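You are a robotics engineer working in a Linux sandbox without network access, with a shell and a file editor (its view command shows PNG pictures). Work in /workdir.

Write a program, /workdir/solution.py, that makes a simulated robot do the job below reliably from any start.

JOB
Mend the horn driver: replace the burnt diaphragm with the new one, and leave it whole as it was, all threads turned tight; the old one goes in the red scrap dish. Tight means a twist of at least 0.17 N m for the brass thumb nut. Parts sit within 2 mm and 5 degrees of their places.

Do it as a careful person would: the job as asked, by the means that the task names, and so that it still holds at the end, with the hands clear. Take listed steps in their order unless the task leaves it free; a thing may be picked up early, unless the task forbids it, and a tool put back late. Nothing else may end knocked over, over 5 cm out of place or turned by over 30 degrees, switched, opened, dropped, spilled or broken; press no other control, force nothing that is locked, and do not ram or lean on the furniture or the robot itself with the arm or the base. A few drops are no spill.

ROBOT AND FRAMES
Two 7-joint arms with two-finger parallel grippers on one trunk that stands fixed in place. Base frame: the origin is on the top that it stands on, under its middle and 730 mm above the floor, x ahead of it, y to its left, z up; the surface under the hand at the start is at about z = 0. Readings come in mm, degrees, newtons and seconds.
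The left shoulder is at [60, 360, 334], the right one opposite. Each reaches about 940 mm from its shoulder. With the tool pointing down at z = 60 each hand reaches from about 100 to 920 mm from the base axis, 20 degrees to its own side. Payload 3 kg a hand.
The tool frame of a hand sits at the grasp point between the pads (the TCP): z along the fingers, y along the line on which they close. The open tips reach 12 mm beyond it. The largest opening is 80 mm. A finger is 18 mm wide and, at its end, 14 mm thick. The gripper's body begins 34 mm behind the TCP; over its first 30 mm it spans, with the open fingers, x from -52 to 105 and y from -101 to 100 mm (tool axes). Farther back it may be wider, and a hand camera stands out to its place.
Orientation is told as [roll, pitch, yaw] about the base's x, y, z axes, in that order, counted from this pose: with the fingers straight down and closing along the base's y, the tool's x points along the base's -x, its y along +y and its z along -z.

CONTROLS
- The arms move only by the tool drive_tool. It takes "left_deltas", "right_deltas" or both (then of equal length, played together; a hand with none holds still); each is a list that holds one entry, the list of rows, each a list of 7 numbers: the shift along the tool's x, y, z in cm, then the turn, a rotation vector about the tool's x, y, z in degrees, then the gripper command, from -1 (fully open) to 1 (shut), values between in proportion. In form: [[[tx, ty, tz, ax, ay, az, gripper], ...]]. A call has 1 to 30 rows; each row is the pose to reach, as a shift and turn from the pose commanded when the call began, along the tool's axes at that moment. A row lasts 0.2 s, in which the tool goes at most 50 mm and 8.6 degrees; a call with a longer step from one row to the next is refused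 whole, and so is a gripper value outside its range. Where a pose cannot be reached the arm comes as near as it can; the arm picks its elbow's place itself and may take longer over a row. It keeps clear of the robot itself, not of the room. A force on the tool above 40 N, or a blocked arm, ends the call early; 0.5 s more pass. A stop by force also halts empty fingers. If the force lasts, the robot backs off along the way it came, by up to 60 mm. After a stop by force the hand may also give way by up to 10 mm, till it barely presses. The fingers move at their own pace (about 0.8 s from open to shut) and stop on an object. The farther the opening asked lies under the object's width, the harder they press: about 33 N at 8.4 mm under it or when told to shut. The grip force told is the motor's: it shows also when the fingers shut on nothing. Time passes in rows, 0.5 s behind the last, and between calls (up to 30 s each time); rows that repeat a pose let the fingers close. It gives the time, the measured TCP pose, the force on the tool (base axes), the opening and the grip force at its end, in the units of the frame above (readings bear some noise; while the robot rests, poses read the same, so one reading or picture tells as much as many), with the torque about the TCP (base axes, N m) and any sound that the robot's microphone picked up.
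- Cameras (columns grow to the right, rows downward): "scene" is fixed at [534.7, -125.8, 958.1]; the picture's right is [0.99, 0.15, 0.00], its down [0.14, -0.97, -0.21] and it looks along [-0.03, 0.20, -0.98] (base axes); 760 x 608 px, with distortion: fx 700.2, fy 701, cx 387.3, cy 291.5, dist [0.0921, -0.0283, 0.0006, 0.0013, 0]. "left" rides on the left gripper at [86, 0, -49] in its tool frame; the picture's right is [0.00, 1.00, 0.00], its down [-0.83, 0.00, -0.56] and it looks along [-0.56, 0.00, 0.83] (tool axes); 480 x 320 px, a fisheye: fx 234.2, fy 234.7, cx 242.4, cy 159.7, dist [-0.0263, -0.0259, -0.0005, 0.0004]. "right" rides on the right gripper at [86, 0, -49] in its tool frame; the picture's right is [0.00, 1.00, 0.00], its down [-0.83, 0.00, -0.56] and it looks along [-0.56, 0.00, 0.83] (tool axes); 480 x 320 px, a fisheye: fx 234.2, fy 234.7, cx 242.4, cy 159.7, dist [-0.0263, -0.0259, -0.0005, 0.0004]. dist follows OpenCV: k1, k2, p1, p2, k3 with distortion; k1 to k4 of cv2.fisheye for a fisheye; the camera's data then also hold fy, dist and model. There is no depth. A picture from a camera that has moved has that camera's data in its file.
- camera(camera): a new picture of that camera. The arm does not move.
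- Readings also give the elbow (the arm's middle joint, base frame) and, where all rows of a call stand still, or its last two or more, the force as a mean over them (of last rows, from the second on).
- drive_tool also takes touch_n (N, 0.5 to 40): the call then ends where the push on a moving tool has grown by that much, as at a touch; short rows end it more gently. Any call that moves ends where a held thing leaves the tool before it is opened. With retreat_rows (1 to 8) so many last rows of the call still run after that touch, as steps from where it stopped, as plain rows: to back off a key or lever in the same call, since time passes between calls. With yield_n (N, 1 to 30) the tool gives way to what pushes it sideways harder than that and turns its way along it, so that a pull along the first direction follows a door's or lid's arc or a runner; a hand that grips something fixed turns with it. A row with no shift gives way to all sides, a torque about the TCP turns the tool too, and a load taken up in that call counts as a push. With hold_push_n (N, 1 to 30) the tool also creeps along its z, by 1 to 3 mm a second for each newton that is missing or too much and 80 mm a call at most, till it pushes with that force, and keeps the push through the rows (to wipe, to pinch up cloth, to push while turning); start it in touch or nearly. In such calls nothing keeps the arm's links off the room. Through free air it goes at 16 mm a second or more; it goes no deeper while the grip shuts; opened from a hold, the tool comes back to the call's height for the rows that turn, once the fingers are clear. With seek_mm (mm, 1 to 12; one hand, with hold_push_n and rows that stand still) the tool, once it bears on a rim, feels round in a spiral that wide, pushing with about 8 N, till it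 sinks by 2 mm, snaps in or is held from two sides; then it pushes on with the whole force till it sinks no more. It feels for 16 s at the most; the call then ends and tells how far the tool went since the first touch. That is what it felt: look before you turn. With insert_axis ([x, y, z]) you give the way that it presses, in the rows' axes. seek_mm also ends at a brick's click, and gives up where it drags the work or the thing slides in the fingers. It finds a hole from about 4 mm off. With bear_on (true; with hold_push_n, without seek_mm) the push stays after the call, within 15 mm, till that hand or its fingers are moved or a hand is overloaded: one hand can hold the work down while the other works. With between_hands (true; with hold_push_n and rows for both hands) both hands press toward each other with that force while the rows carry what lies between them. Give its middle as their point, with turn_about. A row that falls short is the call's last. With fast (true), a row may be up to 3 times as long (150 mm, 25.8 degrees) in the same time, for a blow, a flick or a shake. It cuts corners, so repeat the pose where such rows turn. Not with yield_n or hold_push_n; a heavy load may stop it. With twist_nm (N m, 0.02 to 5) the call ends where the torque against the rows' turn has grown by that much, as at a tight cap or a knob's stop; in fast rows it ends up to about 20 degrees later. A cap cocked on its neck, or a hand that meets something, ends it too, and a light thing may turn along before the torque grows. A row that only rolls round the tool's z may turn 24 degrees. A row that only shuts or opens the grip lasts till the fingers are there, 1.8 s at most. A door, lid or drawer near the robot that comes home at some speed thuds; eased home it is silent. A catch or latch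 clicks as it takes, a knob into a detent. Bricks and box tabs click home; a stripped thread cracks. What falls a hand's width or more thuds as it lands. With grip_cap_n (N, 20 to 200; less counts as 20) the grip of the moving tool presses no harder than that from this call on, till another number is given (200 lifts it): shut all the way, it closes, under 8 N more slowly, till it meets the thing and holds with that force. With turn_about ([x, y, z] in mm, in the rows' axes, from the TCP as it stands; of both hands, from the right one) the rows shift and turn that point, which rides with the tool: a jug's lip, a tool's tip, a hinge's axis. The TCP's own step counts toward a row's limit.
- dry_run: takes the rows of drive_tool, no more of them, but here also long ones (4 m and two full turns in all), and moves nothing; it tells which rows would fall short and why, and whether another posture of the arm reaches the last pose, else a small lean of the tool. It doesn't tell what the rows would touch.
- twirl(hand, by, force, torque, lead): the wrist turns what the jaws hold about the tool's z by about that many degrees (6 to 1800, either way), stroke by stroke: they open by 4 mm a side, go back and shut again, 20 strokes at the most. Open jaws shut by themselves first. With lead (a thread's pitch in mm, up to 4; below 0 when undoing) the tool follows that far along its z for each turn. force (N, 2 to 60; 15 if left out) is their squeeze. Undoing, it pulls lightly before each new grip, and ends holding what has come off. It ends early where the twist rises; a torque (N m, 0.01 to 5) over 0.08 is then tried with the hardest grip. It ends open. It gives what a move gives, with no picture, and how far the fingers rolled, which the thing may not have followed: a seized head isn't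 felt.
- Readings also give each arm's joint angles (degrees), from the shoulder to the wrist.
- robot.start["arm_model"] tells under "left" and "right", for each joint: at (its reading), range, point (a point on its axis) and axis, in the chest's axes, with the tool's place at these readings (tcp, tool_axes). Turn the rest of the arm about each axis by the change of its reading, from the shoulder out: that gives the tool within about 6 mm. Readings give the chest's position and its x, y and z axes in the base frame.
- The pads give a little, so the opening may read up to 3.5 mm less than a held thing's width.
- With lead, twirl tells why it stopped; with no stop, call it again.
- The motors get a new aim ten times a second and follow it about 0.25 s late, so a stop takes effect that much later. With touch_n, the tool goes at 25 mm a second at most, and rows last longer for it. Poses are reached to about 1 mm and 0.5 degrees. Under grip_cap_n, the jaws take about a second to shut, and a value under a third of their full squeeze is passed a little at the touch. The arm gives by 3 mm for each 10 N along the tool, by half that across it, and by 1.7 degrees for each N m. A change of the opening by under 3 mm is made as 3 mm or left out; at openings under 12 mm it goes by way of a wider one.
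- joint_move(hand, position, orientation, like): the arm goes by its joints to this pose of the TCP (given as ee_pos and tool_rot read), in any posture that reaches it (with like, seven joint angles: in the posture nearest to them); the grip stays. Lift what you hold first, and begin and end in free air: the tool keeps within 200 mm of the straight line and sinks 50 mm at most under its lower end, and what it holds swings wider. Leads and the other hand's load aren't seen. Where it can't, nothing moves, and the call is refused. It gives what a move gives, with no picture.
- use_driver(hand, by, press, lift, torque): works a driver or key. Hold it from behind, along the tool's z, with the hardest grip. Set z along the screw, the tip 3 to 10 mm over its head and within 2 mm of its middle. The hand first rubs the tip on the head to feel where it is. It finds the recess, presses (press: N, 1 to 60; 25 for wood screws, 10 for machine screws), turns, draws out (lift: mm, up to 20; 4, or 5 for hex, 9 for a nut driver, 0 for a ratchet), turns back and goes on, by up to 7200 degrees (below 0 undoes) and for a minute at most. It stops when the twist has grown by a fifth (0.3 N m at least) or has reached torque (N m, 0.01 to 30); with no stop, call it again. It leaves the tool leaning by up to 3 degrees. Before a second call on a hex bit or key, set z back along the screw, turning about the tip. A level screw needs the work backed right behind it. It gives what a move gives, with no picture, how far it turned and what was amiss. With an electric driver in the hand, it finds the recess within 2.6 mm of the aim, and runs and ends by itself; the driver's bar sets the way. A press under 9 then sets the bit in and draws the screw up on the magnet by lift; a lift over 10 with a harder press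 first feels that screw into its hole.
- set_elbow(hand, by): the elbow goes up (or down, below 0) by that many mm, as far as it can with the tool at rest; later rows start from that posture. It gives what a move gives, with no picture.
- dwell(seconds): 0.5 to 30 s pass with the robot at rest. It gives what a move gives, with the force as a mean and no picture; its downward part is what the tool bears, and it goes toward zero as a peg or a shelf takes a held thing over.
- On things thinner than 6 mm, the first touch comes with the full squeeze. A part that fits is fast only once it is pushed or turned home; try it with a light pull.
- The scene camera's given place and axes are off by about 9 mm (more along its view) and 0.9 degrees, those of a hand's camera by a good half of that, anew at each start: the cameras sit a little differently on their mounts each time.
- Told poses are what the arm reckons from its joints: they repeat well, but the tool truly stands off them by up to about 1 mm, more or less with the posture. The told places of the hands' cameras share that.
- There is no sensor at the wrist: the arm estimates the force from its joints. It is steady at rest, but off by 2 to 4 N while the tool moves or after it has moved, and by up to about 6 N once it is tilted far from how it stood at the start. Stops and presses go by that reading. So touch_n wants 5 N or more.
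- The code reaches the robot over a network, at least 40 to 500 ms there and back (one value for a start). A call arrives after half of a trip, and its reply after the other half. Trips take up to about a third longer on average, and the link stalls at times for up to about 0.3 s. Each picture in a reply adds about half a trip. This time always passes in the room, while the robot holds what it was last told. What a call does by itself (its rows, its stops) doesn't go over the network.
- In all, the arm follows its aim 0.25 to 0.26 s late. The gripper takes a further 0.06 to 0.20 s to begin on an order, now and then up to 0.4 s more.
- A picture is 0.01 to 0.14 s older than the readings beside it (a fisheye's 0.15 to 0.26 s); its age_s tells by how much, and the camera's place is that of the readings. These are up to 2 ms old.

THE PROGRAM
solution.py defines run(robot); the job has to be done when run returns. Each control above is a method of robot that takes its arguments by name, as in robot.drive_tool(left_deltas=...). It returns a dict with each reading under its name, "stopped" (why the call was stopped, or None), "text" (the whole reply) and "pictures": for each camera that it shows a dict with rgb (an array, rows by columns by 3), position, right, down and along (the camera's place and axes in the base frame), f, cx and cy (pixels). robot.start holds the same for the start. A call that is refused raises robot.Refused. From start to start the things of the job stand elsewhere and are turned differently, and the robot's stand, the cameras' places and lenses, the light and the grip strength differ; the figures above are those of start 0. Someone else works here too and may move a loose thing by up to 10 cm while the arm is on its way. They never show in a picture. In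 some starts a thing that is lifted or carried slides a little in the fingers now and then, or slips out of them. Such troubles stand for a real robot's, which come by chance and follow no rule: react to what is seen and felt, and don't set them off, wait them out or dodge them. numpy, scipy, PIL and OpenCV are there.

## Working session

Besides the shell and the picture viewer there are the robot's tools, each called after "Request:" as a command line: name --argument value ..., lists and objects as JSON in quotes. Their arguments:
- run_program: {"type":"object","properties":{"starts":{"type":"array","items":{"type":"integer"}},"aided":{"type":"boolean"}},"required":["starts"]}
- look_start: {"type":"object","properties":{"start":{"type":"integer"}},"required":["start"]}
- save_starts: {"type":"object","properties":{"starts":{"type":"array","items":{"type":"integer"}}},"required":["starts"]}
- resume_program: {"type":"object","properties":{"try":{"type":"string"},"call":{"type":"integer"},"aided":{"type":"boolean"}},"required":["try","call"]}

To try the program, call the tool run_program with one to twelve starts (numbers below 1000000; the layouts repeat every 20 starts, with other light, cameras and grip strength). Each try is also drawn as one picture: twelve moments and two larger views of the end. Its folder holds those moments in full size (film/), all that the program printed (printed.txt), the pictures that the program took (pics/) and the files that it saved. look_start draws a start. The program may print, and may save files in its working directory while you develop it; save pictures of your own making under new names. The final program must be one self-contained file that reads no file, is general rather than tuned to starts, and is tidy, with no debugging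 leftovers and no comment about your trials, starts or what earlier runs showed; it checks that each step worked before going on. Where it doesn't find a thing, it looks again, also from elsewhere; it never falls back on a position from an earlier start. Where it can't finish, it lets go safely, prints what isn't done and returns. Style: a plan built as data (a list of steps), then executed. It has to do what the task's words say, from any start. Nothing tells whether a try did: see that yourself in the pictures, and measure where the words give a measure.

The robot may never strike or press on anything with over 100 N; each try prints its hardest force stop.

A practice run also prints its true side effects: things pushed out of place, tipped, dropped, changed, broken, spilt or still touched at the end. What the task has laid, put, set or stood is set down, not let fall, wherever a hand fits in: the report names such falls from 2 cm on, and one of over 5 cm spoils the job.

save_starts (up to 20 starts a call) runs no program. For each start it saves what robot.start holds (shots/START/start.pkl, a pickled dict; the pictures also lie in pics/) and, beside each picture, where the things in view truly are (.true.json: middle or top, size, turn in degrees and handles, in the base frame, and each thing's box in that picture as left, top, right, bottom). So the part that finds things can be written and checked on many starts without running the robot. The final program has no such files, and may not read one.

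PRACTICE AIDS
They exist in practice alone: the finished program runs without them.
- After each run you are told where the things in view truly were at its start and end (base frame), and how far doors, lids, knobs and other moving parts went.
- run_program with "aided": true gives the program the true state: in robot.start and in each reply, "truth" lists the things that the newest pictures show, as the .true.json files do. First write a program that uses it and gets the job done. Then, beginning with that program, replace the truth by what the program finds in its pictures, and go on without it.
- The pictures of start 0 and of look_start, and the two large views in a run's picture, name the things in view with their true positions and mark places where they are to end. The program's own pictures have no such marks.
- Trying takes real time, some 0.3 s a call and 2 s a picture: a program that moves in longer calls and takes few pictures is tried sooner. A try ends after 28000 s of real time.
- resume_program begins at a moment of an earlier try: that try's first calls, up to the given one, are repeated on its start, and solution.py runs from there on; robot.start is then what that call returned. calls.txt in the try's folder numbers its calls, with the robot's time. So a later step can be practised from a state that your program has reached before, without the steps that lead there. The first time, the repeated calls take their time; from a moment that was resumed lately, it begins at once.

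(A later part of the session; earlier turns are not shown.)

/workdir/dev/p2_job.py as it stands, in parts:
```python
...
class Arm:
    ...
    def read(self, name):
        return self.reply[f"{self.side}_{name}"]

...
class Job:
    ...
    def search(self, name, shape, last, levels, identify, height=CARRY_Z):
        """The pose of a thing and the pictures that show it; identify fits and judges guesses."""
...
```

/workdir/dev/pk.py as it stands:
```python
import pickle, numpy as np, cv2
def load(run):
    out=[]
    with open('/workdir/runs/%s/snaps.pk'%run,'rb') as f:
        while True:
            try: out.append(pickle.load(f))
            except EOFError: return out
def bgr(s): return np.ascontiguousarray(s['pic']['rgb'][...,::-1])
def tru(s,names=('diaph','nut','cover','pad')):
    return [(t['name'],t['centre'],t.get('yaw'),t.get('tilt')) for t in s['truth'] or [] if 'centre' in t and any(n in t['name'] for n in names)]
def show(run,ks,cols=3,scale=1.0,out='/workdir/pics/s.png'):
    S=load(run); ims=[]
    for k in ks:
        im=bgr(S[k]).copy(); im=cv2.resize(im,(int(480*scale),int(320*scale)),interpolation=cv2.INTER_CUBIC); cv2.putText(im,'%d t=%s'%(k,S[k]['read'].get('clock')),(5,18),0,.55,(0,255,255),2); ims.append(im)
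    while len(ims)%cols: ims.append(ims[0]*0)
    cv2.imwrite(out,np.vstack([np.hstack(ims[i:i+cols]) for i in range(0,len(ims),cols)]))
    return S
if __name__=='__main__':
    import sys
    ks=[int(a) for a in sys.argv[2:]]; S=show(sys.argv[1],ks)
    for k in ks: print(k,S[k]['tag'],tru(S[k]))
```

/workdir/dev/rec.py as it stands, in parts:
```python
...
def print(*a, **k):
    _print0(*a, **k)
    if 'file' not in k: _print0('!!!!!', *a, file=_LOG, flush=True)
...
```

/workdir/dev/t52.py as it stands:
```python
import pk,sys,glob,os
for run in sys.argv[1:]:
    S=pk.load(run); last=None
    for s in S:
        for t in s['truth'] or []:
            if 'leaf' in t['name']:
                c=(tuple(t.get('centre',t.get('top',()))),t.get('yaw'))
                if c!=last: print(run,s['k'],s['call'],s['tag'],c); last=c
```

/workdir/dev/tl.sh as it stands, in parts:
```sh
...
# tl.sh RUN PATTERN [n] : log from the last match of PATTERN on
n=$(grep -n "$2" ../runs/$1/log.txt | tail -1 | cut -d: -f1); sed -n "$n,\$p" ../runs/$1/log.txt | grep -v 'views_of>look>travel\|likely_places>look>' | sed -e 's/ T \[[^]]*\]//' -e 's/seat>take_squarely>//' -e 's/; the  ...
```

```bash
cd /workdir/dev; grep 'turn_over\|FOUND\|REFUSED\|!!!\|leaflet\|cover\|pad' ../runs/023_start27/log.txt | sed -e 's/ T \[[^]]*\]//' -e 's/; the commanded pose.*//' -e 's/_move>move>move/mv/' -e 's/scenario>//' | cut -c1-190; python3 t52.py 023_start27
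```

```text
    FOUND s=0.98 c=0.99 felt pad UPTURNED [332.4, -111.5, 6.5, 45.0, 0.0, 0.0] | err [-0.6, -0.5, -2.5] true [333.0, -111.0, 15.0] yaw -54.0 tilt 180
    REACHED felt pad UPTURNED [332.4, -111.4, 6.5, 45.0, 0.0, 0.0] | err [-0.6, -0.4, -2.5] true [333.0, -111.0, 15.0] yaw -54.0 tilt 180
16 t 582.9 turn_over>bare_places>look_before>look>travel>move>move 9  [558.4, -93.0, 134.1] [-0.1, 0.0, 44.4] F [0.6, 0.1, -0.7] op 29.0 17.7 j [121, 44, 47, -46]  
17 PIC 3 turn_over>bare_places>look_before>look>snap
18 t 585.5 turn_over>travel>move>move 9  [558.1, -65.2, 370.6] [0.0, 0.3, -0.2] F [-0.8, 0.6, 1.6] op 29.0 17.7 j [106, 33, 77, 8]  
19 joint_move REFUSED it found no way there; nothing moved
20 t 589.9 turn_over>swing>move 18  [558.2, -65.4, 370.1] [89.9, 45.2, -0.2] F [2.0, 2.0, -0.2] op 28.5 18.1 j [129, 89, 68, 0]  
21 t 593.3 turn_over>move 14  [558.4, 101.4, 419.5] [0.1, 0.1, -0.1] F [0.8, -0.9, 1.6] op 55.9 0.0 j [106, 0, 75, 27]  
22 t 596.9 turn_over>swing joint_move left [558.5, 100.9, 370.3] [-90.3, -44.8, 0.1] op 55.9 j [-58.8, 12.0, 68.5, 129.8, 88.7, 75.8, -89.8] None
23 t 598.5 turn_over>move 5  [558.2, -12.8, 369.7] [-90.2, -44.7, 0.0] F [1.9, 0.2, 0.8] op 55.9 0.0 j [124, 94, 59, -92]  
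24 t 601.7 turn_over>move 13 {'touch_n': 12} [557.8, -47.4, 369.5] [-90.2, -44.7, 0.0] F [0.4, 0.7, -0.4] op 55.9 0.0 j [121, 95, 54, -93]  
25 t 603.3 turn_over>jaws 1 {'grip_cap_n': 21.0} [558.2, -47.6, 369.4] [-90.1, -44.7, 0.0] F [2.0, 0.1, -0.2] op 39.1 19.4 j [121, 95, 54, -93]  
26 t 605.0 turn_over>jaws 1  [558.1, -65.3, 370.3] [89.9, 45.2, -0.1] F [0.6, 1.8, 1.4] op 56.8 0.1 j [129, 89, 68, 0]  
27 t 608.0 turn_over>move>move 12  [558.1, -215.8, 369.5] [89.9, 45.2, -0.2] F [0.5, 2.4, 0.9] op 56.8 0.1 j [130, 78, 86, 2]  
28 t 610.3 turn_over>swing joint_move right [480.3, -480.0, 300.3] [0.3, -0.2, 0.0] op 56.8 j [-60.9, -23.1, 42.9, 141.3, 18.9, 57.4, -30.8] None
29 t 613.7 turn_over>swing joint_move left [536.4, -113.4, 289.9] [-0.4, 0.0, -45.2] op 28.8 j [32.2, 24.3, 14.9, 92.3, -6.3, 64.3, 3.4] None
30 t 616.1 turn_over>move 9  [537.1, -112.4, 55.9] [0.3, 0.0, -45.2] F [1.1, -1.0, 0.4] op 28.8 18.8 j [97, -11, 40, 6]  
31 t 618.1 turn_over>move 7 {'touch_n': 10} [536.6, -112.5, 30.2] [0.3, 0.0, -45.2] F [2.1, 0.7, 2.3] op 28.8 18.9 j [96, -11, 38, 6]  
32 t 622.8 turn_over>move 20 {'touch_n': 6} [537.0, -111.7, 11.9] [0.2, 0.0, -45.2] F [0.7, 1.0, 3.5] op 28.8 18.3 j [96, -12, 36, 6]  
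33 t 624.2 turn_over>move 6 {'touch_n': 6} [536.9, -111.7, 12.0] [0.3, 0.0, -45.2] F [1.1, 0.7, 1.9] op 28.8 18.6 j [96, -12, 36, 6] STOP stopped in row 4 (left hand): the force on the tool 
34 t 625.4 turn_over>jaws 1  [536.9, -111.7, 12.0] [0.2, 0.0, -45.2] F [1.8, 0.1, 1.0] op 55.7 0.1 j [96, -12, 36, 6]  
35 t 627.5 turn_over>move 7  [537.3, -112.0, 52.1] [0.3, 0.0, -45.2] F [2.6, -0.4, -1.3] op 55.9 0.1 j [97, -11, 40, 6]  
36 t 630.9 turn_over>rest_left>move 14  [536.5, -112.6, 419.3] [0.3, 0.0, -45.2] F [0.7, 2.5, -1.1] op 55.9 0.0 j [77, -5, 82, 2]  
37 t 635.5 turn_over>rest_left>move 20  [519.0, 479.5, 420.5] [-0.2, -0.1, -0.1] F [1.6, -1.1, 0.9] op 55.9 0.0 j [122, -4, 73, -11]  
38 t 636.3 turn_over>rest_left>move 1  [519.1, 479.4, 420.4] [0.0, -0.2, -0.1] F [1.4, -0.7, 1.2] op 55.9 0.0 j [122, -4, 73, -11]  
    FOUND s=0.96 c=1.00 felt pad  [537.8, -111.5, 0.5, 44.8, 0.0, 0.0] | err [-0.2, 0.5, 0.5] true [538.0, -112.0, 6.0] yaw 124.0 tilt 0
    REACHED felt pad  [537.4, -111.6, 0.5, 44.8, 0.0, 0.0] | err [-0.6, 0.4, 0.5] true [538.0, -112.0, 6.0] yaw 124.0 tilt 0
52 t 663.5 turn_over>bare_places>look_before>look>travel>move>move 2  [557.5, -92.4, 134.8] [0.0, 0.0, 44.8] F [-1.0, -1.0, 0.4] op 28.8 18.1 j [124, -17, 37, -5]  
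53 PIC 7 turn_over>bare_places>look_before>look>snap
54 t 666.1 turn_over>travel>move>move 9  [557.5, -64.6, 370.3] [0.0, 0.1, -0.1] F [0.8, 1.7, 0.5] op 28.8 18.2 j [108, -2, 68, 32]  
55 t 669.1 turn_over>swing joint_move right [557.1, -64.8, 369.8] [90.2, 45.0, 0.3] op 28.8 j [-50.6, 12.1, 65.0, 128.8, 92.0, 72.7, -0.6] None
56 t 672.5 turn_over>move 14  [556.0, 100.4, 419.6] [0.2, -0.1, 0.0] F [1.1, -0.5, 1.0] op 55.9 0.0 j [106, 0, 74, 28]  
57 t 676.1 turn_over>swing joint_move left [556.7, 101.2, 371.1] [-89.7, -45.2, 0.0] op 55.9 j [-59.8, 10.6, 69.3, 130.4, 89.4, 76.2, -90.1] None
58 t 677.7 turn_over>move 5  [556.5, -13.6, 369.3] [-89.7, -44.7, 0.1] F [2.7, 0.6, 0.7] op 55.9 0.1 j [124, 95, 59, -92]  
59 t 680.9 turn_over>move 13 {'touch_n': 12} [556.8, -48.2, 369.0] [-89.7, -44.7, 0.2] F [-0.8, 0.7, -1.1] op 55.9 0.0 j [121, 96, 54, -93]  
60 t 682.6 turn_over>jaws 1 {'grip_cap_n': 21.0} [556.6, -48.2, 369.1] [-89.7, -44.7, 0.2] F [-0.3, -0.6, 0.6] op 39.1 18.0 j [121, 96, 54, -93]  
61 t 683.8 turn_over>jaws 1  [557.2, -64.6, 370.8] [90.1, 45.0, 0.2] F [0.0, 0.9, 2.4] op 55.9 0.0 j [129, 92, 73, 0]  
62 t 686.8 turn_over>move>move 12  [557.3, -213.8, 370.7] [90.1, 45.0, 0.2] F [0.7, -0.1, 0.5] op 55.9 0.0 j [130, 81, 90, 1]  
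63 t 689.0 turn_over>swing joint_move right [479.3, -480.3, 299.3] [0.1, 0.0, 0.0] op 55.9 j [-65.7, -25.1, 47.4, 141.3, 21.7, 58.2, -33.0] None
64 t 692.5 turn_over>swing joint_move left [536.3, -113.6, 290.1] [0.0, 0.1, -45.2] op 29.2 j [33.0, 24.3, 14.1, 92.1, -6.4, 64.5, 3.5] None
65 t 694.9 turn_over>move 9  [536.1, -113.6, 55.9] [-0.1, 0.1, -45.2] F [4.0, 0.1, 0.0] op 29.2 18.0 j [97, -12, 40, 7]  
66 t 696.9 turn_over>move 7 {'touch_n': 10} [536.6, -113.0, 29.4] [0.0, 0.1, -45.2] F [2.6, 0.6, 1.3] op 29.2 18.1 j [96, -12, 38, 7]  
67 t 701.7 turn_over>move 20 {'touch_n': 6} [536.2, -113.8, 12.1] [-0.1, 0.1, -45.2] F [2.9, 2.8, 0.6] op 29.2 18.4 j [95, -12, 37, 7] STOP stopped in row 20 (left hand): the force on the to
68 t 702.9 turn_over>jaws 1  [536.2, -113.8, 12.0] [-0.1, 0.1, -45.2] F [3.2, 2.6, 0.2] op 56.1 0.1 j [95, -12, 37, 7]  
69 t 704.9 turn_over>move 7  [536.2, -113.1, 52.4] [-0.1, 0.1, -45.2] F [1.6, -0.6, 1.0] op 56.1 0.0 j [97, -12, 40, 7]  
70 t 708.4 turn_over>rest_left>move 14  [535.0, -113.0, 419.5] [0.0, -0.1, -45.2] F [1.0, 0.9, 0.5] op 56.1 0.0 j [77, -6, 82, 3]  
71 t 713.0 turn_over>rest_left>move 20  [518.1, 481.1, 418.8] [-0.1, -0.1, 0.2] F [2.3, -1.2, -1.3] op 56.1 0.1 j [123, -4, 73, -11]  
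72 t 713.8 turn_over>rest_left>move 1  [518.1, 480.9, 419.0] [-0.2, -0.1, 0.1] F [2.5, -0.3, 1.7] op 56.1 0.1 j [123, -4, 73, -11]  
    FOUND s=0.98 c=1.00 felt pad UPTURNED [537.6, -114.3, -2.5, 44.8, 0.0, 0.0]
    REACHED felt pad UPTURNED [537.2, -114.0, -2.5, 44.8, 0.0, 0.0]
    FOUND s=1.00 c=1.00 felt pad UPTURNED [350.6, -100.7, 6.5, 44.8, 0.0, 0.0] | err [-0.4, 0.3, -2.5] true [351.0, -101.0, 15.0] yaw -34.0 tilt 180
    FOUND s=0.96 c=1.00 cover  [261.1, -113.7, 9.5, 45.3, 0.0, 0.0] | err [0.1, -0.7, 0.5] true [261.0, -113.0, 21.0] yaw 45.0 tilt 0
    REACHED cover  [261.0, -113.4, 9.5, 45.2, 0.0, 0.0] | err [0.0, -0.4, 0.5] true [261.0, -113.0, 21.0] yaw 45.0 tilt 0
113 t 797.4 turn_over>bare_places>look_before>look>travel>move>move 11  [557.4, -93.2, 134.7] [-0.1, -0.1, 44.6] F [0.4, 0.6, -0.6] op 54.1 19.7 j [123, -32, 41, 5]  
114 PIC 17 turn_over>bare_places>look_before>look>snap
115 t 800.0 turn_over>travel>move>move 9  [557.5, -64.2, 370.6] [0.0, 0.0, -0.4] F [-0.3, 1.4, -0.4] op 54.1 19.3 j [108, -6, 68, 35]  
116 t 803.1 turn_over>swing joint_move right [557.5, -63.8, 370.9] [90.0, 45.0, 0.0] op 54.1 j [-49.4, 11.4, 63.7, 128.7, 92.5, 73.0, -0.4] None
117 t 806.5 turn_over>move 14  [555.5, 98.9, 420.6] [-0.1, -0.1, 0.1] F [1.7, 1.8, -0.8] op 70.2 0.1 j [106, 0, 74, 28]  
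118 t 810.0 turn_over>swing joint_move left [557.1, 97.9, 371.3] [-89.8, -0.4, 0.1] op 70.2 j [-66.3, 16.9, 77.9, 130.1, 85.8, 70.4, -45.0] None
119 t 811.6 turn_over>move 5  [557.4, -16.6, 371.5] [-89.8, 0.1, 0.1] F [-0.4, 0.2, -1.3] op 70.2 0.1 j [124, 92, 55, -47]  
120 t 814.8 turn_over>move 13 {'touch_n': 12} [557.5, -51.0, 370.8] [-89.8, 0.1, 0.2] F [2.2, 0.6, -1.6] op 70.2 0.0 j [120, 93, 50, -48]  
121 t 816.6 turn_over>jaws 1 {'grip_cap_n': 21.0} [557.4, -50.8, 370.6] [-89.7, 0.1, 0.2] F [1.0, 0.5, -0.6] op 53.6 19.3 j [120, 93, 50, -48]  
122 t 817.8 turn_over>jaws 1  [557.5, -63.7, 370.0] [90.0, 45.0, 0.0] F [-0.8, 2.3, 1.1] op 69.9 0.2 j [129, 92, 73, 0]  
123 t 820.9 turn_over>move>move 12  [557.5, -213.8, 370.3] [90.0, 45.0, 0.0] F [-0.3, 1.7, 0.1] op 69.9 0.1 j [130, 81, 90, 1]  
124 t 823.1 turn_over>swing joint_move right [479.6, -480.5, 299.7] [0.2, 0.2, 0.2] op 69.9 j [-65.2, -24.7, 46.9, 141.1, 21.1, 58.3, -32.7] None
125 t 826.6 turn_over>swing joint_move left [536.5, -113.8, 289.6] [0.1, 0.2, -0.3] op 53.6 j [49.5, 23.9, -5.5, 92.0, 2.5, 64.4, 43.0] None
126 t 829.0 turn_over>move 9  [536.8, -113.3, 58.3] [-0.3, -0.2, 0.2] F [2.0, 0.8, 0.8] op 53.6 18.6 j [98, 4, 39, 43]  
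127 t 831.0 turn_over>move 7 {'touch_n': 10} [536.5, -113.5, 32.8] [-0.3, -0.2, 0.2] F [1.2, -0.3, 0.4] op 53.6 18.8 j [97, 4, 37, 43]  
128 t 835.6 turn_over>move 20 {'touch_n': 6} [537.4, -113.8, 19.2] [-0.2, -0.2, 0.2] F [2.2, 0.0, -0.8] op 53.6 18.6 j [96, 4, 36, 43] STOP stopped in row 20 (left hand): the force on the to
129 t 836.7 turn_over>jaws 1  [537.0, -113.5, 19.0] [-0.2, -0.3, 0.2] F [3.7, -0.3, -0.6] op 69.5 0.1 j [96, 4, 36, 43]  
130 t 838.7 turn_over>move 7  [536.5, -113.6, 59.1] [-0.2, -0.3, 0.2] F [1.9, -1.8, -2.4] op 69.5 0.1 j [98, 4, 39, 43]  
131 t 842.1 turn_over>rest_left>move 14  [536.7, -113.8, 419.8] [-0.2, -0.2, 0.2] F [1.3, -1.3, -2.1] op 69.5 0.0 j [77, 1, 82, 44]  
132 t 846.7 turn_over>rest_left>move 20  [521.3, 479.8, 420.8] [-0.1, -0.3, 0.0] F [1.9, 0.1, -0.9] op 69.5 0.1 j [122, -11, 74, -6]  
133 t 847.5 turn_over>rest_left>move 1  [521.4, 479.3, 420.8] [0.0, -0.3, 0.1] F [1.9, 0.1, -0.9] op 69.5 0.1 j [122, -11, 74, -5]  
    FOUND s=0.75 c=1.00 cover UPTURNED [537.3, -113.6, 0.5, 41.3, 0.0, 0.0]
023_start27 0 3 scenario>_find>find>search>views_of>look>snap ((272.0, 261.0, 133.0), 58.0)
```

```bash
cd /workdir/dev; cp p1_vision.py p1_v024.bak; cp p2_job.py p2_v024.bak; ./build.sh rec; awk 'length>100' prog.py; timeout 500 python3 mock.py a | tail -3
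```

```text
The horn driver is mended.
clock 801 calls 284 pics 89 {'n0': ([-39.0, -0.0, 79.0], 6.06), 'n1': ([39.0, 0.0, 79.0], 6.06), 'cover': ([0.0, 0.0, 55.0], None), 'pad': ([0.0, 0.0, 63.0], None), 'burnt': ([218.4, -5.2, 13.0], None), 'new': ([0.0, 0.0, 49.0], None)}
real 29.187951803207397
```

Request:
run_program --starts '[120,121,122,123,124,125,126,127,128,129,130,131]'

```text
start 120: the program ran to its end; ended at 1043 s after 446 calls; force stops 0; side effects: none; picture: runs/024_start120/film.png
truly, at the start (base frame, mm): new diaphragm middle [563.0, 27.0, 18.0], turned -121.0 degrees; driver cover middle [417.0, 7.0, 67.0], turned 45.0 degrees; brass thumb nut middle [390.0, -21.0, 86.0], turned 45.0 degrees; brass thumb nut middle [445.0, 35.0, 86.0], turned 45.0 degrees; red scrap dish top [575.0, 158.0, 13.0], turned 45.0 degrees; horn driver leaflet middle [292.0, 289.0, 133.0], turned 41.0 degrees; red scrap dish middle [575.0, 158.0, 20.0], turned 45.0 degrees; orange cloth middle [491.0, 519.0, 19.0], its own corners [[582.0, 476.0, 1.0], [563.0, 558.0, 1.0], [447.0, 513.0, 23.0], [507.0, 464.0, 1.0]], 22% lying open; horn driver magnet middle [417.0, 7.0, 51.0], turned 45.0 degrees; driver repair board middle [421.0, 4.0, 8.0], turned 45.0 degrees
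truly, at the end (base frame, mm): new diaphragm middle [417.0, 6.0, 58.0], turned 133.0 degrees; driver cover middle [418.0, 7.0, 67.0], turned 45.0 degrees; brass thumb nut middle [389.0, -21.0, 86.0], turned -79.0 degrees; brass thumb nut middle [445.0, 34.0, 86.0], turned -78.0 degrees; burnt diaphragm middle [576.0, 158.0, 22.0], turned 45.0 degrees; red scrap dish top [575.0, 157.0, 13.0], turned 45.0 degrees; horn driver magnet middle [417.0, 7.0, 51.0], turned 45.0 degrees; driver repair board middle [420.0, 3.0, 8.0], turned 45.0 degrees; red scrap dish middle [575.0, 157.0, 20.0], turned 45.0 degrees; horn driver leaflet middle [292.0, 289.0, 133.0], turned 41.0 degrees; orange cloth middle [491.0, 519.0, 19.0], its own corners [[582.0, 476.0, 1.0], [563.0, 558.0, 1.0], [447.0, 513.0, 23.0], [507.0, 464.0, 1.0]], 22% lying open
centre felt pad: the felt pad lies off the middle
The horn driver is mended.

start 121: the program ran to its end; ended at 983 s after 391 calls; force stops 0; side effects: none; picture: runs/024_start121/film.png
truly, at the start (base frame, mm): new diaphragm middle [605.0, -13.0, 9.0], turned 69.0 degrees; driver cover middle [417.0, 7.0, 67.0], turned 45.0 degrees; brass thumb nut middle [390.0, -21.0, 86.0], turned 45.0 degrees; brass thumb nut middle [445.0, 35.0, 86.0], turned 45.0 degrees; red scrap dish top [575.0, 158.0, 13.0], turned 45.0 degrees; horn driver leaflet middle [272.0, 269.0, 133.0], turned 52.0 degrees; horn driver magnet middle [417.0, 7.0, 51.0], turned 45.0 degrees; red scrap dish middle [575.0, 158.0, 20.0], turned 45.0 degrees; driver repair board middle [421.0, 3.0, 8.0], turned 45.0 degrees; orange cloth middle [492.0, 518.0, 19.0], its own corners [[582.0, 475.0, 1.0], [563.0, 558.0, 1.0], [448.0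, 513.0, 23.0], [507.0, 464.0, 1.0]], 22% lying open
truly, at the end (base frame, mm): new diaphragm middle [417.0, 8.0, 58.0], turned 129.0 degrees; driver cover middle [417.0, 9.0, 67.0], turned 45.0 degrees; brass thumb nut middle [389.0, -19.0, 86.0], turned -94.0 degrees; brass thumb nut middle [445.0, 35.0, 86.0], turned -102.0 degrees; burnt diaphragm middle [575.0, 159.0, 22.0], turned 45.0 degrees; red scrap dish top [575.0, 158.0, 13.0], turned 45.0 degrees; horn driver magnet middle [417.0, 8.0, 51.0], turned 45.0 degrees; driver repair board middle [421.0, 4.0, 8.0], turned 45.0 degrees; red scrap dish middle [575.0, 158.0, 20.0], turned 45.0 degrees; horn driver leaflet middle [272.0, 269.0, 133.0], turned 52.0 degrees; orange cloth middle [492.0, 518.0, 19.0], its own corners [[582.0, 475.0, 1.0], [563.0, 558.0, 1.0], [448.0, 513.0, 23.0], [507.0, 464.0, 1.0]], 22% lying open
The horn driver is mended.

start 122: the program ran to its end; ended at 1003 s after 413 calls; force stops 0; side effects: none; picture: runs/024_start122/film.png
truly, at the start (base frame, mm): new diaphragm middle [633.0, 48.0, 14.0], turned -173.0 degrees; driver cover middle [417.0, 7.0, 67.0], turned 45.0 degrees; brass thumb nut middle [390.0, -21.0, 86.0], turned 45.0 degrees; brass thumb nut middle [445.0, 35.0, 86.0], turned 45.0 degrees; red scrap dish top [575.0, 158.0, 13.0], turned 45.0 degrees; horn driver leaflet middle [296.0, 298.0, 133.0], turned 34.0 degrees; horn driver magnet middle [417.0, 7.0, 51.0], turned 45.0 degrees; red scrap dish middle [575.0, 158.0, 20.0], turned 45.0 degrees; driver repair board middle [421.0, 3.0, 8.0], turned 45.0 degrees; orange cloth middle [492.0, 518.0, 19.0], its own corners [[582.0, 475.0, 1.0], [563.0, 558.0, 1.0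], [448.0, 513.0, 23.0], [507.0, 464.0, 1.0]], 22% lying open
truly, at the end (base frame, mm): new diaphragm middle [419.0, 4.0, 58.0], turned -90.0 degrees; driver cover middle [419.0, 4.0, 67.0], turned 45.0 degrees; brass thumb nut middle [390.0, -24.0, 86.0], turned -79.0 degrees; brass thumb nut middle [445.0, 31.0, 86.0], turned -78.0 degrees; burnt diaphragm middle [577.0, 155.0, 22.0], turned 46.0 degrees; red scrap dish top [575.0, 155.0, 13.0], turned 45.0 degrees; horn driver magnet middle [418.0, 4.0, 51.0], turned 45.0 degrees; driver repair board middle [421.0, 0.0, 8.0], turned 45.0 degrees; red scrap dish middle [575.0, 155.0, 20.0], turned 45.0 degrees; horn driver leaflet middle [296.0, 298.0, 133.0], turned 34.0 degrees; orange cloth middle [492.0, 518.0, 19.0], its own corners [[582.0, 475.0, 1.0], [563.0, 558.0, 1.0], [448.0, 513.0, 23.0], [507.0, 464.0, 1.0]], 22% lying open
The horn driver is mended.

start 123: the program ran to its end; ended at 1041 s after 392 calls; force stops 0; side effects: none; picture: runs/024_start123/film.png
truly, at the start (base frame, mm): new diaphragm middle [582.0, 19.0, 18.0], turned 65.0 degrees; driver cover middle [417.0, 7.0, 67.0], turned 45.0 degrees; brass thumb nut middle [390.0, -21.0, 86.0], turned 45.0 degrees; brass thumb nut middle [445.0, 35.0, 86.0], turned 45.0 degrees; red scrap dish top [509.0, 144.0, 13.0], turned -145.0 degrees; red scrap dish middle [509.0, 144.0, 20.0], turned -145.0 degrees; orange cloth middle [492.0, 518.0, 19.0], its own corners [[582.0, 475.0, 1.0], [563.0, 558.0, 1.0], [448.0, 513.0, 23.0], [507.0, 464.0, 1.0]], 22% lying open; horn driver leaflet middle [247.0, 231.0, 133.0], turned 33.0 degrees; horn driver magnet middle [417.0, 7.0, 51.0], turned 45.0 degrees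; driver repair board middle [421.0, 3.0, 8.0], turned 45.0 degrees
truly, at the end (base frame, mm): new diaphragm middle [417.0, 8.0, 58.0], turned 89.0 degrees; driver cover middle [417.0, 7.0, 67.0], turned 45.0 degrees; brass thumb nut middle [389.0, -20.0, 86.0], turned -100.0 degrees; brass thumb nut middle [444.0, 35.0, 86.0], turned -108.0 degrees; burnt diaphragm middle [507.0, 145.0, 22.0], turned 34.0 degrees; red scrap dish top [508.0, 145.0, 13.0], turned -145.0 degrees; horn driver magnet middle [416.0, 7.0, 51.0], turned 45.0 degrees; driver repair board middle [420.0, 4.0, 8.0], turned 45.0 degrees; red scrap dish middle [508.0, 145.0, 20.0], turned -145.0 degrees; horn driver leaflet middle [247.0, 231.0, 133.0], turned 33.0 degrees; orange cloth middle [492.0, 518.0, 19.0], its own corners [[582.0, 475.0, 1.0], [563.0, 558.0, 1.0], [448.0, 513.0, 23.0], [507.0, 464.0, 1.0]], 22% lying open
The horn driver is mended.

start 124: the program ran to its end; ended at 1125 s after 460 calls; force stops 0; side effects: none; picture: runs/024_start124/film.png
truly, at the start (base frame, mm): new diaphragm middle [593.0, 27.0, 18.0], turned 54.0 degrees; driver cover middle [417.0, 7.0, 67.0], turned 45.0 degrees; brass thumb nut middle [390.0, -21.0, 86.0], turned 45.0 degrees; brass thumb nut middle [445.0, 35.0, 86.0], turned 45.0 degrees; red scrap dish top [575.0, 158.0, 13.0], turned 45.0 degrees; horn driver magnet middle [417.0, 7.0, 51.0], turned 45.0 degrees; red scrap dish middle [575.0, 158.0, 20.0], turned 45.0 degrees; driver repair board middle [421.0, 3.0, 8.0], turned 45.0 degrees; horn driver leaflet middle [227.0, 229.0, 133.0], turned 40.0 degrees
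truly, at the end (base frame, mm): new diaphragm middle [418.0, 6.0, 58.0], turned 88.0 degrees; driver cover middle [418.0, 6.0, 67.0], turned 44.0 degrees; brass thumb nut middle [390.0, -21.0, 86.0], turned -86.0 degrees; brass thumb nut middle [446.0, 34.0, 86.0], turned -82.0 degrees; burnt diaphragm middle [576.0, 158.0, 22.0], turned 45.0 degrees; red scrap dish top [576.0, 157.0, 13.0], turned 45.0 degrees; horn driver magnet middle [418.0, 7.0, 51.0], turned 45.0 degrees; driver repair board middle [421.0, 3.0, 8.0], turned 45.0 degrees; red scrap dish middle [576.0, 157.0, 20.0], turned 45.0 degrees; horn driver leaflet middle [227.0, 229.0, 133.0], turned 40.0 degrees; orange cloth middle [492.0, 518.0, 19.0], its own corners [[582.0, 475.0, 1.0], [563.0, 558.0, 1.0], [448.0, 513.0, 23.0], [507.0, 464.0, 1.0]], 22% lying open
park cover: the cover slipped out of the fingers
centre felt pad: the felt pad lies off the middle
The horn driver is mended.

start 125: the program ran to its end; ended at 1056 s after 421 calls; force stops 1, the hardest at 40 N; side effects: none; picture: runs/024_start125/film.png
truly, at the start (base frame, mm): new diaphragm middle [627.0, 35.0, 10.0], turned -65.0 degrees; driver cover middle [417.0, 7.0, 67.0], turned 45.0 degrees; brass thumb nut middle [390.0, -21.0, 86.0], turned 45.0 degrees; brass thumb nut middle [445.0, 35.0, 86.0], turned 45.0 degrees; red scrap dish top [575.0, 158.0, 13.0], turned 45.0 degrees; red scrap dish middle [575.0, 158.0, 20.0], turned 45.0 degrees; horn driver leaflet middle [232.0, 254.0, 133.0], turned 43.0 degrees; horn driver magnet middle [417.0, 7.0, 51.0], turned 45.0 degrees; orange cloth middle [492.0, 518.0, 19.0], its own corners [[582.0, 475.0, 1.0], [563.0, 558.0, 1.0],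 [448.0, 513.0, 23.0], [507.0, 464.0, 1.0]], 22% lying open; driver repair board middle [421.0, 3.0, 8.0], turned 45.0 degrees
truly, at the end (base frame, mm): new diaphragm middle [417.0, 7.0, 58.0], turned 25.0 degrees; driver cover middle [417.0, 8.0, 67.0], turned 45.0 degrees; brass thumb nut middle [390.0, -20.0, 86.0], turned -80.0 degrees; brass thumb nut middle [445.0, 35.0, 86.0], turned -79.0 degrees; burnt diaphragm middle [576.0, 158.0, 22.0], turned 45.0 degrees; red scrap dish top [575.0, 158.0, 13.0], turned 45.0 degrees; horn driver magnet middle [417.0, 7.0, 51.0], turned 45.0 degrees; driver repair board middle [421.0, 4.0, 8.0], turned 45.0 degrees; red scrap dish middle [575.0, 158.0, 20.0], turned 45.0 degrees; horn driver leaflet middle [232.0, 254.0, 133.0], turned 43.0 degrees; orange cloth middle [492.0, 518.0, 19.0], its own corners [[582.0, 475.0, 1.0], [563.0, 558.0, 1.0], [448.0, 513.0, 23.0], [507.0, 464.0, 1.0]], 22% lying open
seat near nut: the near nut is no longer where it was
The horn driver is mended.

start 126: the program ran to its end; ended at 986 s after 403 calls; force stops 0; side effects: none; picture: runs/024_start126/film.png
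truly, at the start (base frame, mm): new diaphragm middle [618.0, 13.0, 9.0], turned -175.0 degrees; driver cover middle [417.0, 7.0, 67.0], turned 45.0 degrees; brass thumb nut middle [390.0, -21.0, 86.0], turned 45.0 degrees; brass thumb nut middle [445.0, 35.0, 86.0], turned 45.0 degrees; red scrap dish top [575.0, 158.0, 13.0], turned 45.0 degrees; red scrap dish middle [575.0, 158.0, 20.0], turned 45.0 degrees; horn driver leaflet middle [201.0, 218.0, 133.0], turned 45.0 degrees; horn driver magnet middle [417.0, 7.0, 51.0], turned 45.0 degrees; orange cloth middle [492.0, 518.0, 19.0], its own corners [[582.0, 475.0, 1.0], [563.0, 558.0, 1.0], [448.0, 513.0, 23.0], [507.0, 464.0, 1.0]], 22% lying open; driver repair board middle [421.0, 3.0, 8.0], turned 45.0 degrees
truly, at the end (base frame, mm): new diaphragm middle [418.0, 6.0, 58.0], turned -100.0 degrees; driver cover middle [419.0, 6.0, 67.0], turned 44.0 degrees; brass thumb nut middle [390.0, -21.0, 86.0], turned -78.0 degrees; brass thumb nut middle [446.0, 34.0, 86.0], turned -79.0 degrees; burnt diaphragm middle [576.0, 157.0, 22.0], turned 45.0 degrees; red scrap dish top [576.0, 157.0, 13.0], turned 45.0 degrees; horn driver magnet middle [418.0, 6.0, 51.0], turned 44.0 degrees; driver repair board middle [422.0, 3.0, 8.0], turned 45.0 degrees; red scrap dish middle [576.0, 157.0, 20.0], turned 45.0 degrees; horn driver leaflet middle [201.0, 218.0, 133.0], turned 45.0 degrees; orange cloth middle [492.0, 518.0, 19.0], its own corners [[582.0, 475.0, 1.0], [563.0, 558.0, 1.0], [448.0, 513.0, 23.0], [507.0, 464.0, 1.0]], 22% lying open
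The horn driver is mended.

start 127: the program ran to its end; ended at 958 s after 410 calls; force stops 0; side effects: none; picture: runs/024_start127/film.png
truly, at the start (base frame, mm): new diaphragm middle [598.0, -10.0, 9.0], turned -20.0 degrees; driver cover middle [417.0, 7.0, 67.0], turned 45.0 degrees; brass thumb nut middle [390.0, -21.0, 86.0], turned 45.0 degrees; brass thumb nut middle [445.0, 35.0, 86.0], turned 45.0 degrees; red scrap dish top [575.0, 158.0, 13.0], turned 45.0 degrees; horn driver magnet middle [417.0, 7.0, 51.0], turned 45.0 degrees; driver repair board middle [421.0, 3.0, 8.0], turned 45.0 degrees; red scrap dish middle [575.0, 158.0, 20.0], turned 45.0 degrees; horn driver leaflet middle [272.0, 261.0, 133.0], turned 58.0 degrees; orange cloth middle [492.0, 518.0, 19.0], its own corners [[582.0, 475.0, 1.0], [563.0, 558.0, 1.0], [448.0, 513.0, 23.0], [507.0, 464.0, 1.0]], 22% lying open
truly, at the end (base frame, mm): new diaphragm middle [417.0, 8.0, 58.0], turned 55.0 degrees; driver cover middle [417.0, 7.0, 67.0], turned 45.0 degrees; brass thumb nut middle [389.0, -20.0, 86.0], turned -92.0 degrees; brass thumb nut middle [445.0, 35.0, 86.0], turned -90.0 degrees; burnt diaphragm middle [575.0, 157.0, 22.0], turned 45.0 degrees; red scrap dish top [575.0, 158.0, 13.0], turned 45.0 degrees; horn driver magnet middle [417.0, 7.0, 51.0], turned 45.0 degrees; driver repair board middle [421.0, 4.0, 8.0], turned 45.0 degrees; red scrap dish middle [575.0, 158.0, 20.0], turned 45.0 degrees; horn driver leaflet middle [272.0, 261.0, 133.0], turned 58.0 degrees; orange cloth middle [492.0, 518.0, 19.0], its own corners [[582.0, 475.0, 1.0], [563.0, 558.0, 1.0], [448.0, 513.0, 23.0], [507.0, 464.0, 1.0]], 22% lying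 open
park cover: the cover slipped out of the fingers
The horn driver is mended.

start 128: the program ran to its end; ended at 968 s after 416 calls; force stops 1, the hardest at 40 N; side effects: none; picture: runs/024_start128/film.png
truly, at the start (base frame, mm): new diaphragm middle [619.0, -1.0, 9.0], turned 14.0 degrees; driver cover middle [417.0, 7.0, 67.0], turned 45.0 degrees; brass thumb nut middle [390.0, -21.0, 86.0], turned 45.0 degrees; brass thumb nut middle [445.0, 35.0, 86.0], turned 45.0 degrees; red scrap dish top [530.0, 158.0, 13.0], turned 1.0 degrees; red scrap dish middle [530.0, 158.0, 20.0], turned 1.0 degrees; orange cloth middle [491.0, 519.0, 19.0], its own corners [[582.0, 476.0, 1.0], [563.0, 558.0, 1.0], [447.0, 513.0, 23.0], [507.0, 464.0, 1.0]], 22% lying open; horn driver leaflet middle [264.0, 284.0, 133.0], turned 53.0 degrees; horn driver magnet middle [417.0, 7.0, 51.0], turned 45.0 degrees; driver repair board middle [421.0, 4.0, 8.0], turned 45.0 degrees
truly, at the end (base frame, mm): new diaphragm middle [418.0, 8.0, 58.0], turned 81.0 degrees; driver cover middle [418.0, 8.0, 67.0], turned 44.0 degrees; brass thumb nut middle [390.0, -20.0, 86.0], turned -90.0 degrees; brass thumb nut middle [446.0, 35.0, 86.0], turned -89.0 degrees; burnt diaphragm middle [531.0, 159.0, 22.0], turned 0.0 degrees; red scrap dish top [531.0, 159.0, 13.0], turned 1.0 degrees; horn driver magnet middle [418.0, 8.0, 51.0], turned 44.0 degrees; driver repair board middle [421.0, 4.0, 8.0], turned 45.0 degrees; red scrap dish middle [531.0, 159.0, 20.0], turned 1.0 degrees; horn driver leaflet middle [264.0, 284.0, 133.0], turned 53.0 degrees; orange cloth middle [491.0, 519.0, 19.0], its own corners [[582.0, 476.0, 1.0], [563.0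, 558.0, 1.0], [447.0, 513.0, 23.0], [507.0, 464.0, 1.0]], 22% lying open
The horn driver is mended.

start 129: the program ran to its end; ended at 966 s after 403 calls; force stops 0; side effects: none; picture: runs/024_start129/film.png
truly, at the start (base frame, mm): new diaphragm middle [566.0, 33.0, 18.0], turned 4.0 degrees; driver cover middle [417.0, 7.0, 67.0], turned 45.0 degrees; brass thumb nut middle [390.0, -21.0, 86.0], turned 45.0 degrees; brass thumb nut middle [445.0, 35.0, 86.0], turned 45.0 degrees; red scrap dish top [575.0, 158.0, 13.0], turned 45.0 degrees; red scrap dish middle [575.0, 158.0, 20.0], turned 45.0 degrees; horn driver magnet middle [417.0, 7.0, 51.0], turned 45.0 degrees; orange cloth middle [492.0, 518.0, 19.0], its own corners [[582.0, 475.0, 1.0], [563.0, 558.0, 1.0], [448.0, 513.0, 23.0], [507.0, 464.0, 1.0]], 22% lying open; driver repair board middle [421.0, 3.0, 8.0], turned 45.0 degrees; horn driver leaflet middle [260.0, 276.0, 133.0], turned 46.0 degrees
truly, at the end (base frame, mm): new diaphragm middle [416.0, 5.0, 58.0], turned -99.0 degrees; driver cover middle [416.0, 5.0, 67.0], turned 45.0 degrees; brass thumb nut middle [388.0, -22.0, 86.0], turned -83.0 degrees; brass thumb nut middle [443.0, 33.0, 86.0], turned -81.0 degrees; burnt diaphragm middle [573.0, 156.0, 22.0], turned 44.0 degrees; red scrap dish top [573.0, 156.0, 13.0], turned 45.0 degrees; horn driver magnet middle [416.0, 5.0, 51.0], turned 45.0 degrees; driver repair board middle [419.0, 2.0, 8.0], turned 45.0 degrees; red scrap dish middle [573.0, 156.0, 20.0], turned 45.0 degrees; horn driver leaflet middle [260.0, 276.0, 133.0], turned 46.0 degrees; orange cloth middle [492.0, 518.0, 19.0], its own corners [[582.0, 475.0, 1.0], [563.0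, 558.0, 1.0], [448.0, 513.0, 23.0], [507.0, 464.0, 1.0]], 22% lying open
The horn driver is mended.

start 130: the program ran to its end; ended at 1077 s after 397 calls; force stops 1, the hardest at 40 N; side effects: none; picture: runs/024_start130/film.png
truly, at the start (base frame, mm): new diaphragm middle [617.0, 47.0, 18.0], turned -121.0 degrees; driver cover middle [417.0, 7.0, 67.0], turned 45.0 degrees; brass thumb nut middle [390.0, -21.0, 86.0], turned 45.0 degrees; brass thumb nut middle [445.0, 35.0, 86.0], turned 45.0 degrees; red scrap dish top [543.0, 157.0, 13.0], turned 113.0 degrees; red scrap dish middle [543.0, 157.0, 20.0], turned 113.0 degrees; orange cloth middle [491.0, 519.0, 19.0], its own corners [[582.0, 476.0, 1.0], [563.0, 558.0, 1.0], [447.0, 513.0, 23.0], [507.0, 464.0, 1.0]], 22% lying open; horn driver magnet middle [417.0, 7.0, 51.0], turned 45.0 degrees; driver repair board middle [421.0, 4.0, 8.0], turned 45.0 degrees; horn driver leaflet middle [187.0, 195.0, 133.0], turned 44.0 degrees
truly, at the end (base frame, mm): new diaphragm middle [415.0, 7.0, 58.0], turned -121.0 degrees; driver cover middle [415.0, 7.0, 67.0], turned 45.0 degrees; brass thumb nut middle [387.0, -20.0, 86.0], turned -76.0 degrees; brass thumb nut middle [442.0, 34.0, 86.0], turned -77.0 degrees; burnt diaphragm middle [541.0, 158.0, 22.0], turned 114.0 degrees; red scrap dish top [541.0, 157.0, 13.0], turned 113.0 degrees; horn driver magnet middle [415.0, 7.0, 51.0], turned 45.0 degrees; driver repair board middle [419.0, 3.0, 8.0], turned 45.0 degrees; red scrap dish middle [541.0, 157.0, 20.0], turned 113.0 degrees; horn driver leaflet middle [187.0, 195.0, 133.0], turned 44.0 degrees; orange cloth middle [491.0, 519.0, 19.0], its own corners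 [[582.0, 476.0, 1.0], [563.0, 558.0, 1.0], [447.0, 513.0, 23.0], [507.0, 464.0, 1.0]], 22% lying open
The horn driver is mended.

start 131: the program ran to its end; ended at 954 s after 407 calls; force stops 0; side effects: none; picture: runs/024_start131/film.png
truly, at the start (base frame, mm): new diaphragm middle [561.0, 15.0, 18.0], turned 18.0 degrees; driver cover middle [417.0, 7.0, 67.0], turned 45.0 degrees; brass thumb nut middle [390.0, -21.0, 86.0], turned 45.0 degrees; brass thumb nut middle [445.0, 35.0, 86.0], turned 45.0 degrees; red scrap dish top [575.0, 158.0, 13.0], turned 45.0 degrees; red scrap dish middle [575.0, 158.0, 20.0], turned 45.0 degrees; horn driver magnet middle [417.0, 7.0, 51.0], turned 45.0 degrees; horn driver leaflet middle [280.0, 283.0, 133.0], turned 54.0 degrees; orange cloth middle [492.0, 518.0, 19.0], its own corners [[582.0, 475.0, 1.0], [563.0, 558.0, 1.0], [448.0, 513.0, 23.0], [507.0, 464.0, 1.0]], 22% lying open; driver repair board middle [421.0, 3.0, 8.0], turned 45.0 degrees
truly, at the end (base frame, mm): new diaphragm middle [415.0, 8.0, 58.0], turned -88.0 degrees; driver cover middle [415.0, 7.0, 67.0], turned 45.0 degrees; brass thumb nut middle [388.0, -20.0, 86.0], turned -87.0 degrees; brass thumb nut middle [443.0, 35.0, 86.0], turned -93.0 degrees; burnt diaphragm middle [574.0, 159.0, 22.0], turned 45.0 degrees; red scrap dish top [574.0, 158.0, 13.0], turned 45.0 degrees; horn driver magnet middle [415.0, 7.0, 51.0], turned 45.0 degrees; driver repair board middle [419.0, 4.0, 8.0], turned 45.0 degrees; red scrap dish middle [574.0, 158.0, 20.0], turned 45.0 degrees; horn driver leaflet middle [280.0, 283.0, 133.0], turned 54.0 degrees; orange cloth middle [492.0, 518.0, 19.0], its own corners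 [[582.0, 475.0, 1.0], [563.0, 558.0, 1.0], [448.0, 513.0, 23.0], [507.0, 464.0, 1.0]], 22% lying open
seat cover: the cover is no longer where it was
The horn driver is mended.
```

```bash
cd /workdir/dev; cat > chk.py <<'E'
import sys,re,glob
for d in sorted(glob.glob('/workdir/runs/%s*'%sys.argv[1])):
    L=open(d+'/log.txt').read().splitlines()
    tw=[];cur=[];prev=None;pad=[]
    for l in L:
        if l.startswith('====='):
            if cur: tw.append(cur); cur=[]
        m=re.search(r' T \[([^]]*)\]',l)
        if m and 'bears_twist' in l:
            t=float(m.group(1).split(',')[2])
            if 'bears_twist>jaws' in l: cur.append(round(prev-t,2))
            prev=t
        if 'PADOFF' in l: pad.append(l.split('PADOFF')[1].strip())
    print(d[-12:],tw,'pad',pad[1:])
E
python3 chk.py 024_
```

```text
024_start120 [[0.12, 0.19, 0.27, 0.2, 0.14, 0.05, 0.46], [0.12, 0.25, 0.34]] pad ['[-1.2, -1.7]', '[-1.2, -1.4]', '[-1.1, -1.3]', '[-1.1, -1.3]', '[-0.6, -1.0]']
024_start121 [[0.27, 0.23], [0.18, 0.34, 0.24]] pad ['[0.8, 0.8]', '[0.8, 0.6]']
024_start122 [[0.09, 0.23, 0.25], [0.06, 0.31, 0.24]] pad ['[1.7, -0.3]', '[1.6, -0.5]', '[0.6, -0.6]']
024_start123 [[0.36, 0.21, 0.24], [0.05, 0.22, 0.33]] pad ['[0.3, -0.2]', '[0.5, -0.1]']
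024_start124 [[0.21, 0.1, 0.2, 0.35, 0.27], [0.17, 0.12, 0.4, 0.32]] pad ['[0.6, -1.0]', '[0.4, -1.0]', '[1.3, -0.8]', '[1.4, -0.9]', '[0.8, -0.0]']
024_start125 [[0.08, 0.16, 0.52, 0.37], [0.05, 0.22, 0.44]] pad ['[0.8, -0.9]', '[0.9, -0.7]', '[-0.2, -0.7]']
024_start126 [[0.05, 0.23, 0.2, 0.34], [0.17, 0.27, 0.23]] pad ['[0.1, -0.9]', '[0.2, -0.8]']
024_start127 [[0.33, 0.22, -0.01, 0.22, 0.31], [0.31, 0.13, 0.02, 0.26]] pad ['[0.4, 0.4]', '[0.4, 0.4]']
024_start128 [[0.17, 0.13, 0.05, 0.23, 0.28], [0.22, 0.14, 0.04, 0.4]] pad ['[1.1, -0.7]', '[1.2, -0.8]', '[0.0, 0.5]']
024_start129 [[0.21, -0.03, 0.31, 0.36], [0.1, 0.16, 0.41, 0.29]] pad ['[0.4, -0.8]', '[0.5, -0.8]']
024_start130 [[-0.01, 0.26, 0.25], [0.08, 0.26, 0.32]] pad ['[-0.1, -0.9]', '[-0.0, -0.9]']
024_start131 [[0.19, 0.14, 0.19, 0.38, 0.28], [0.36, 0.18, 0.07, 0.19, 0.3]] pad ['[0.8, 0.1]', '[0.9, 0.1]']
```

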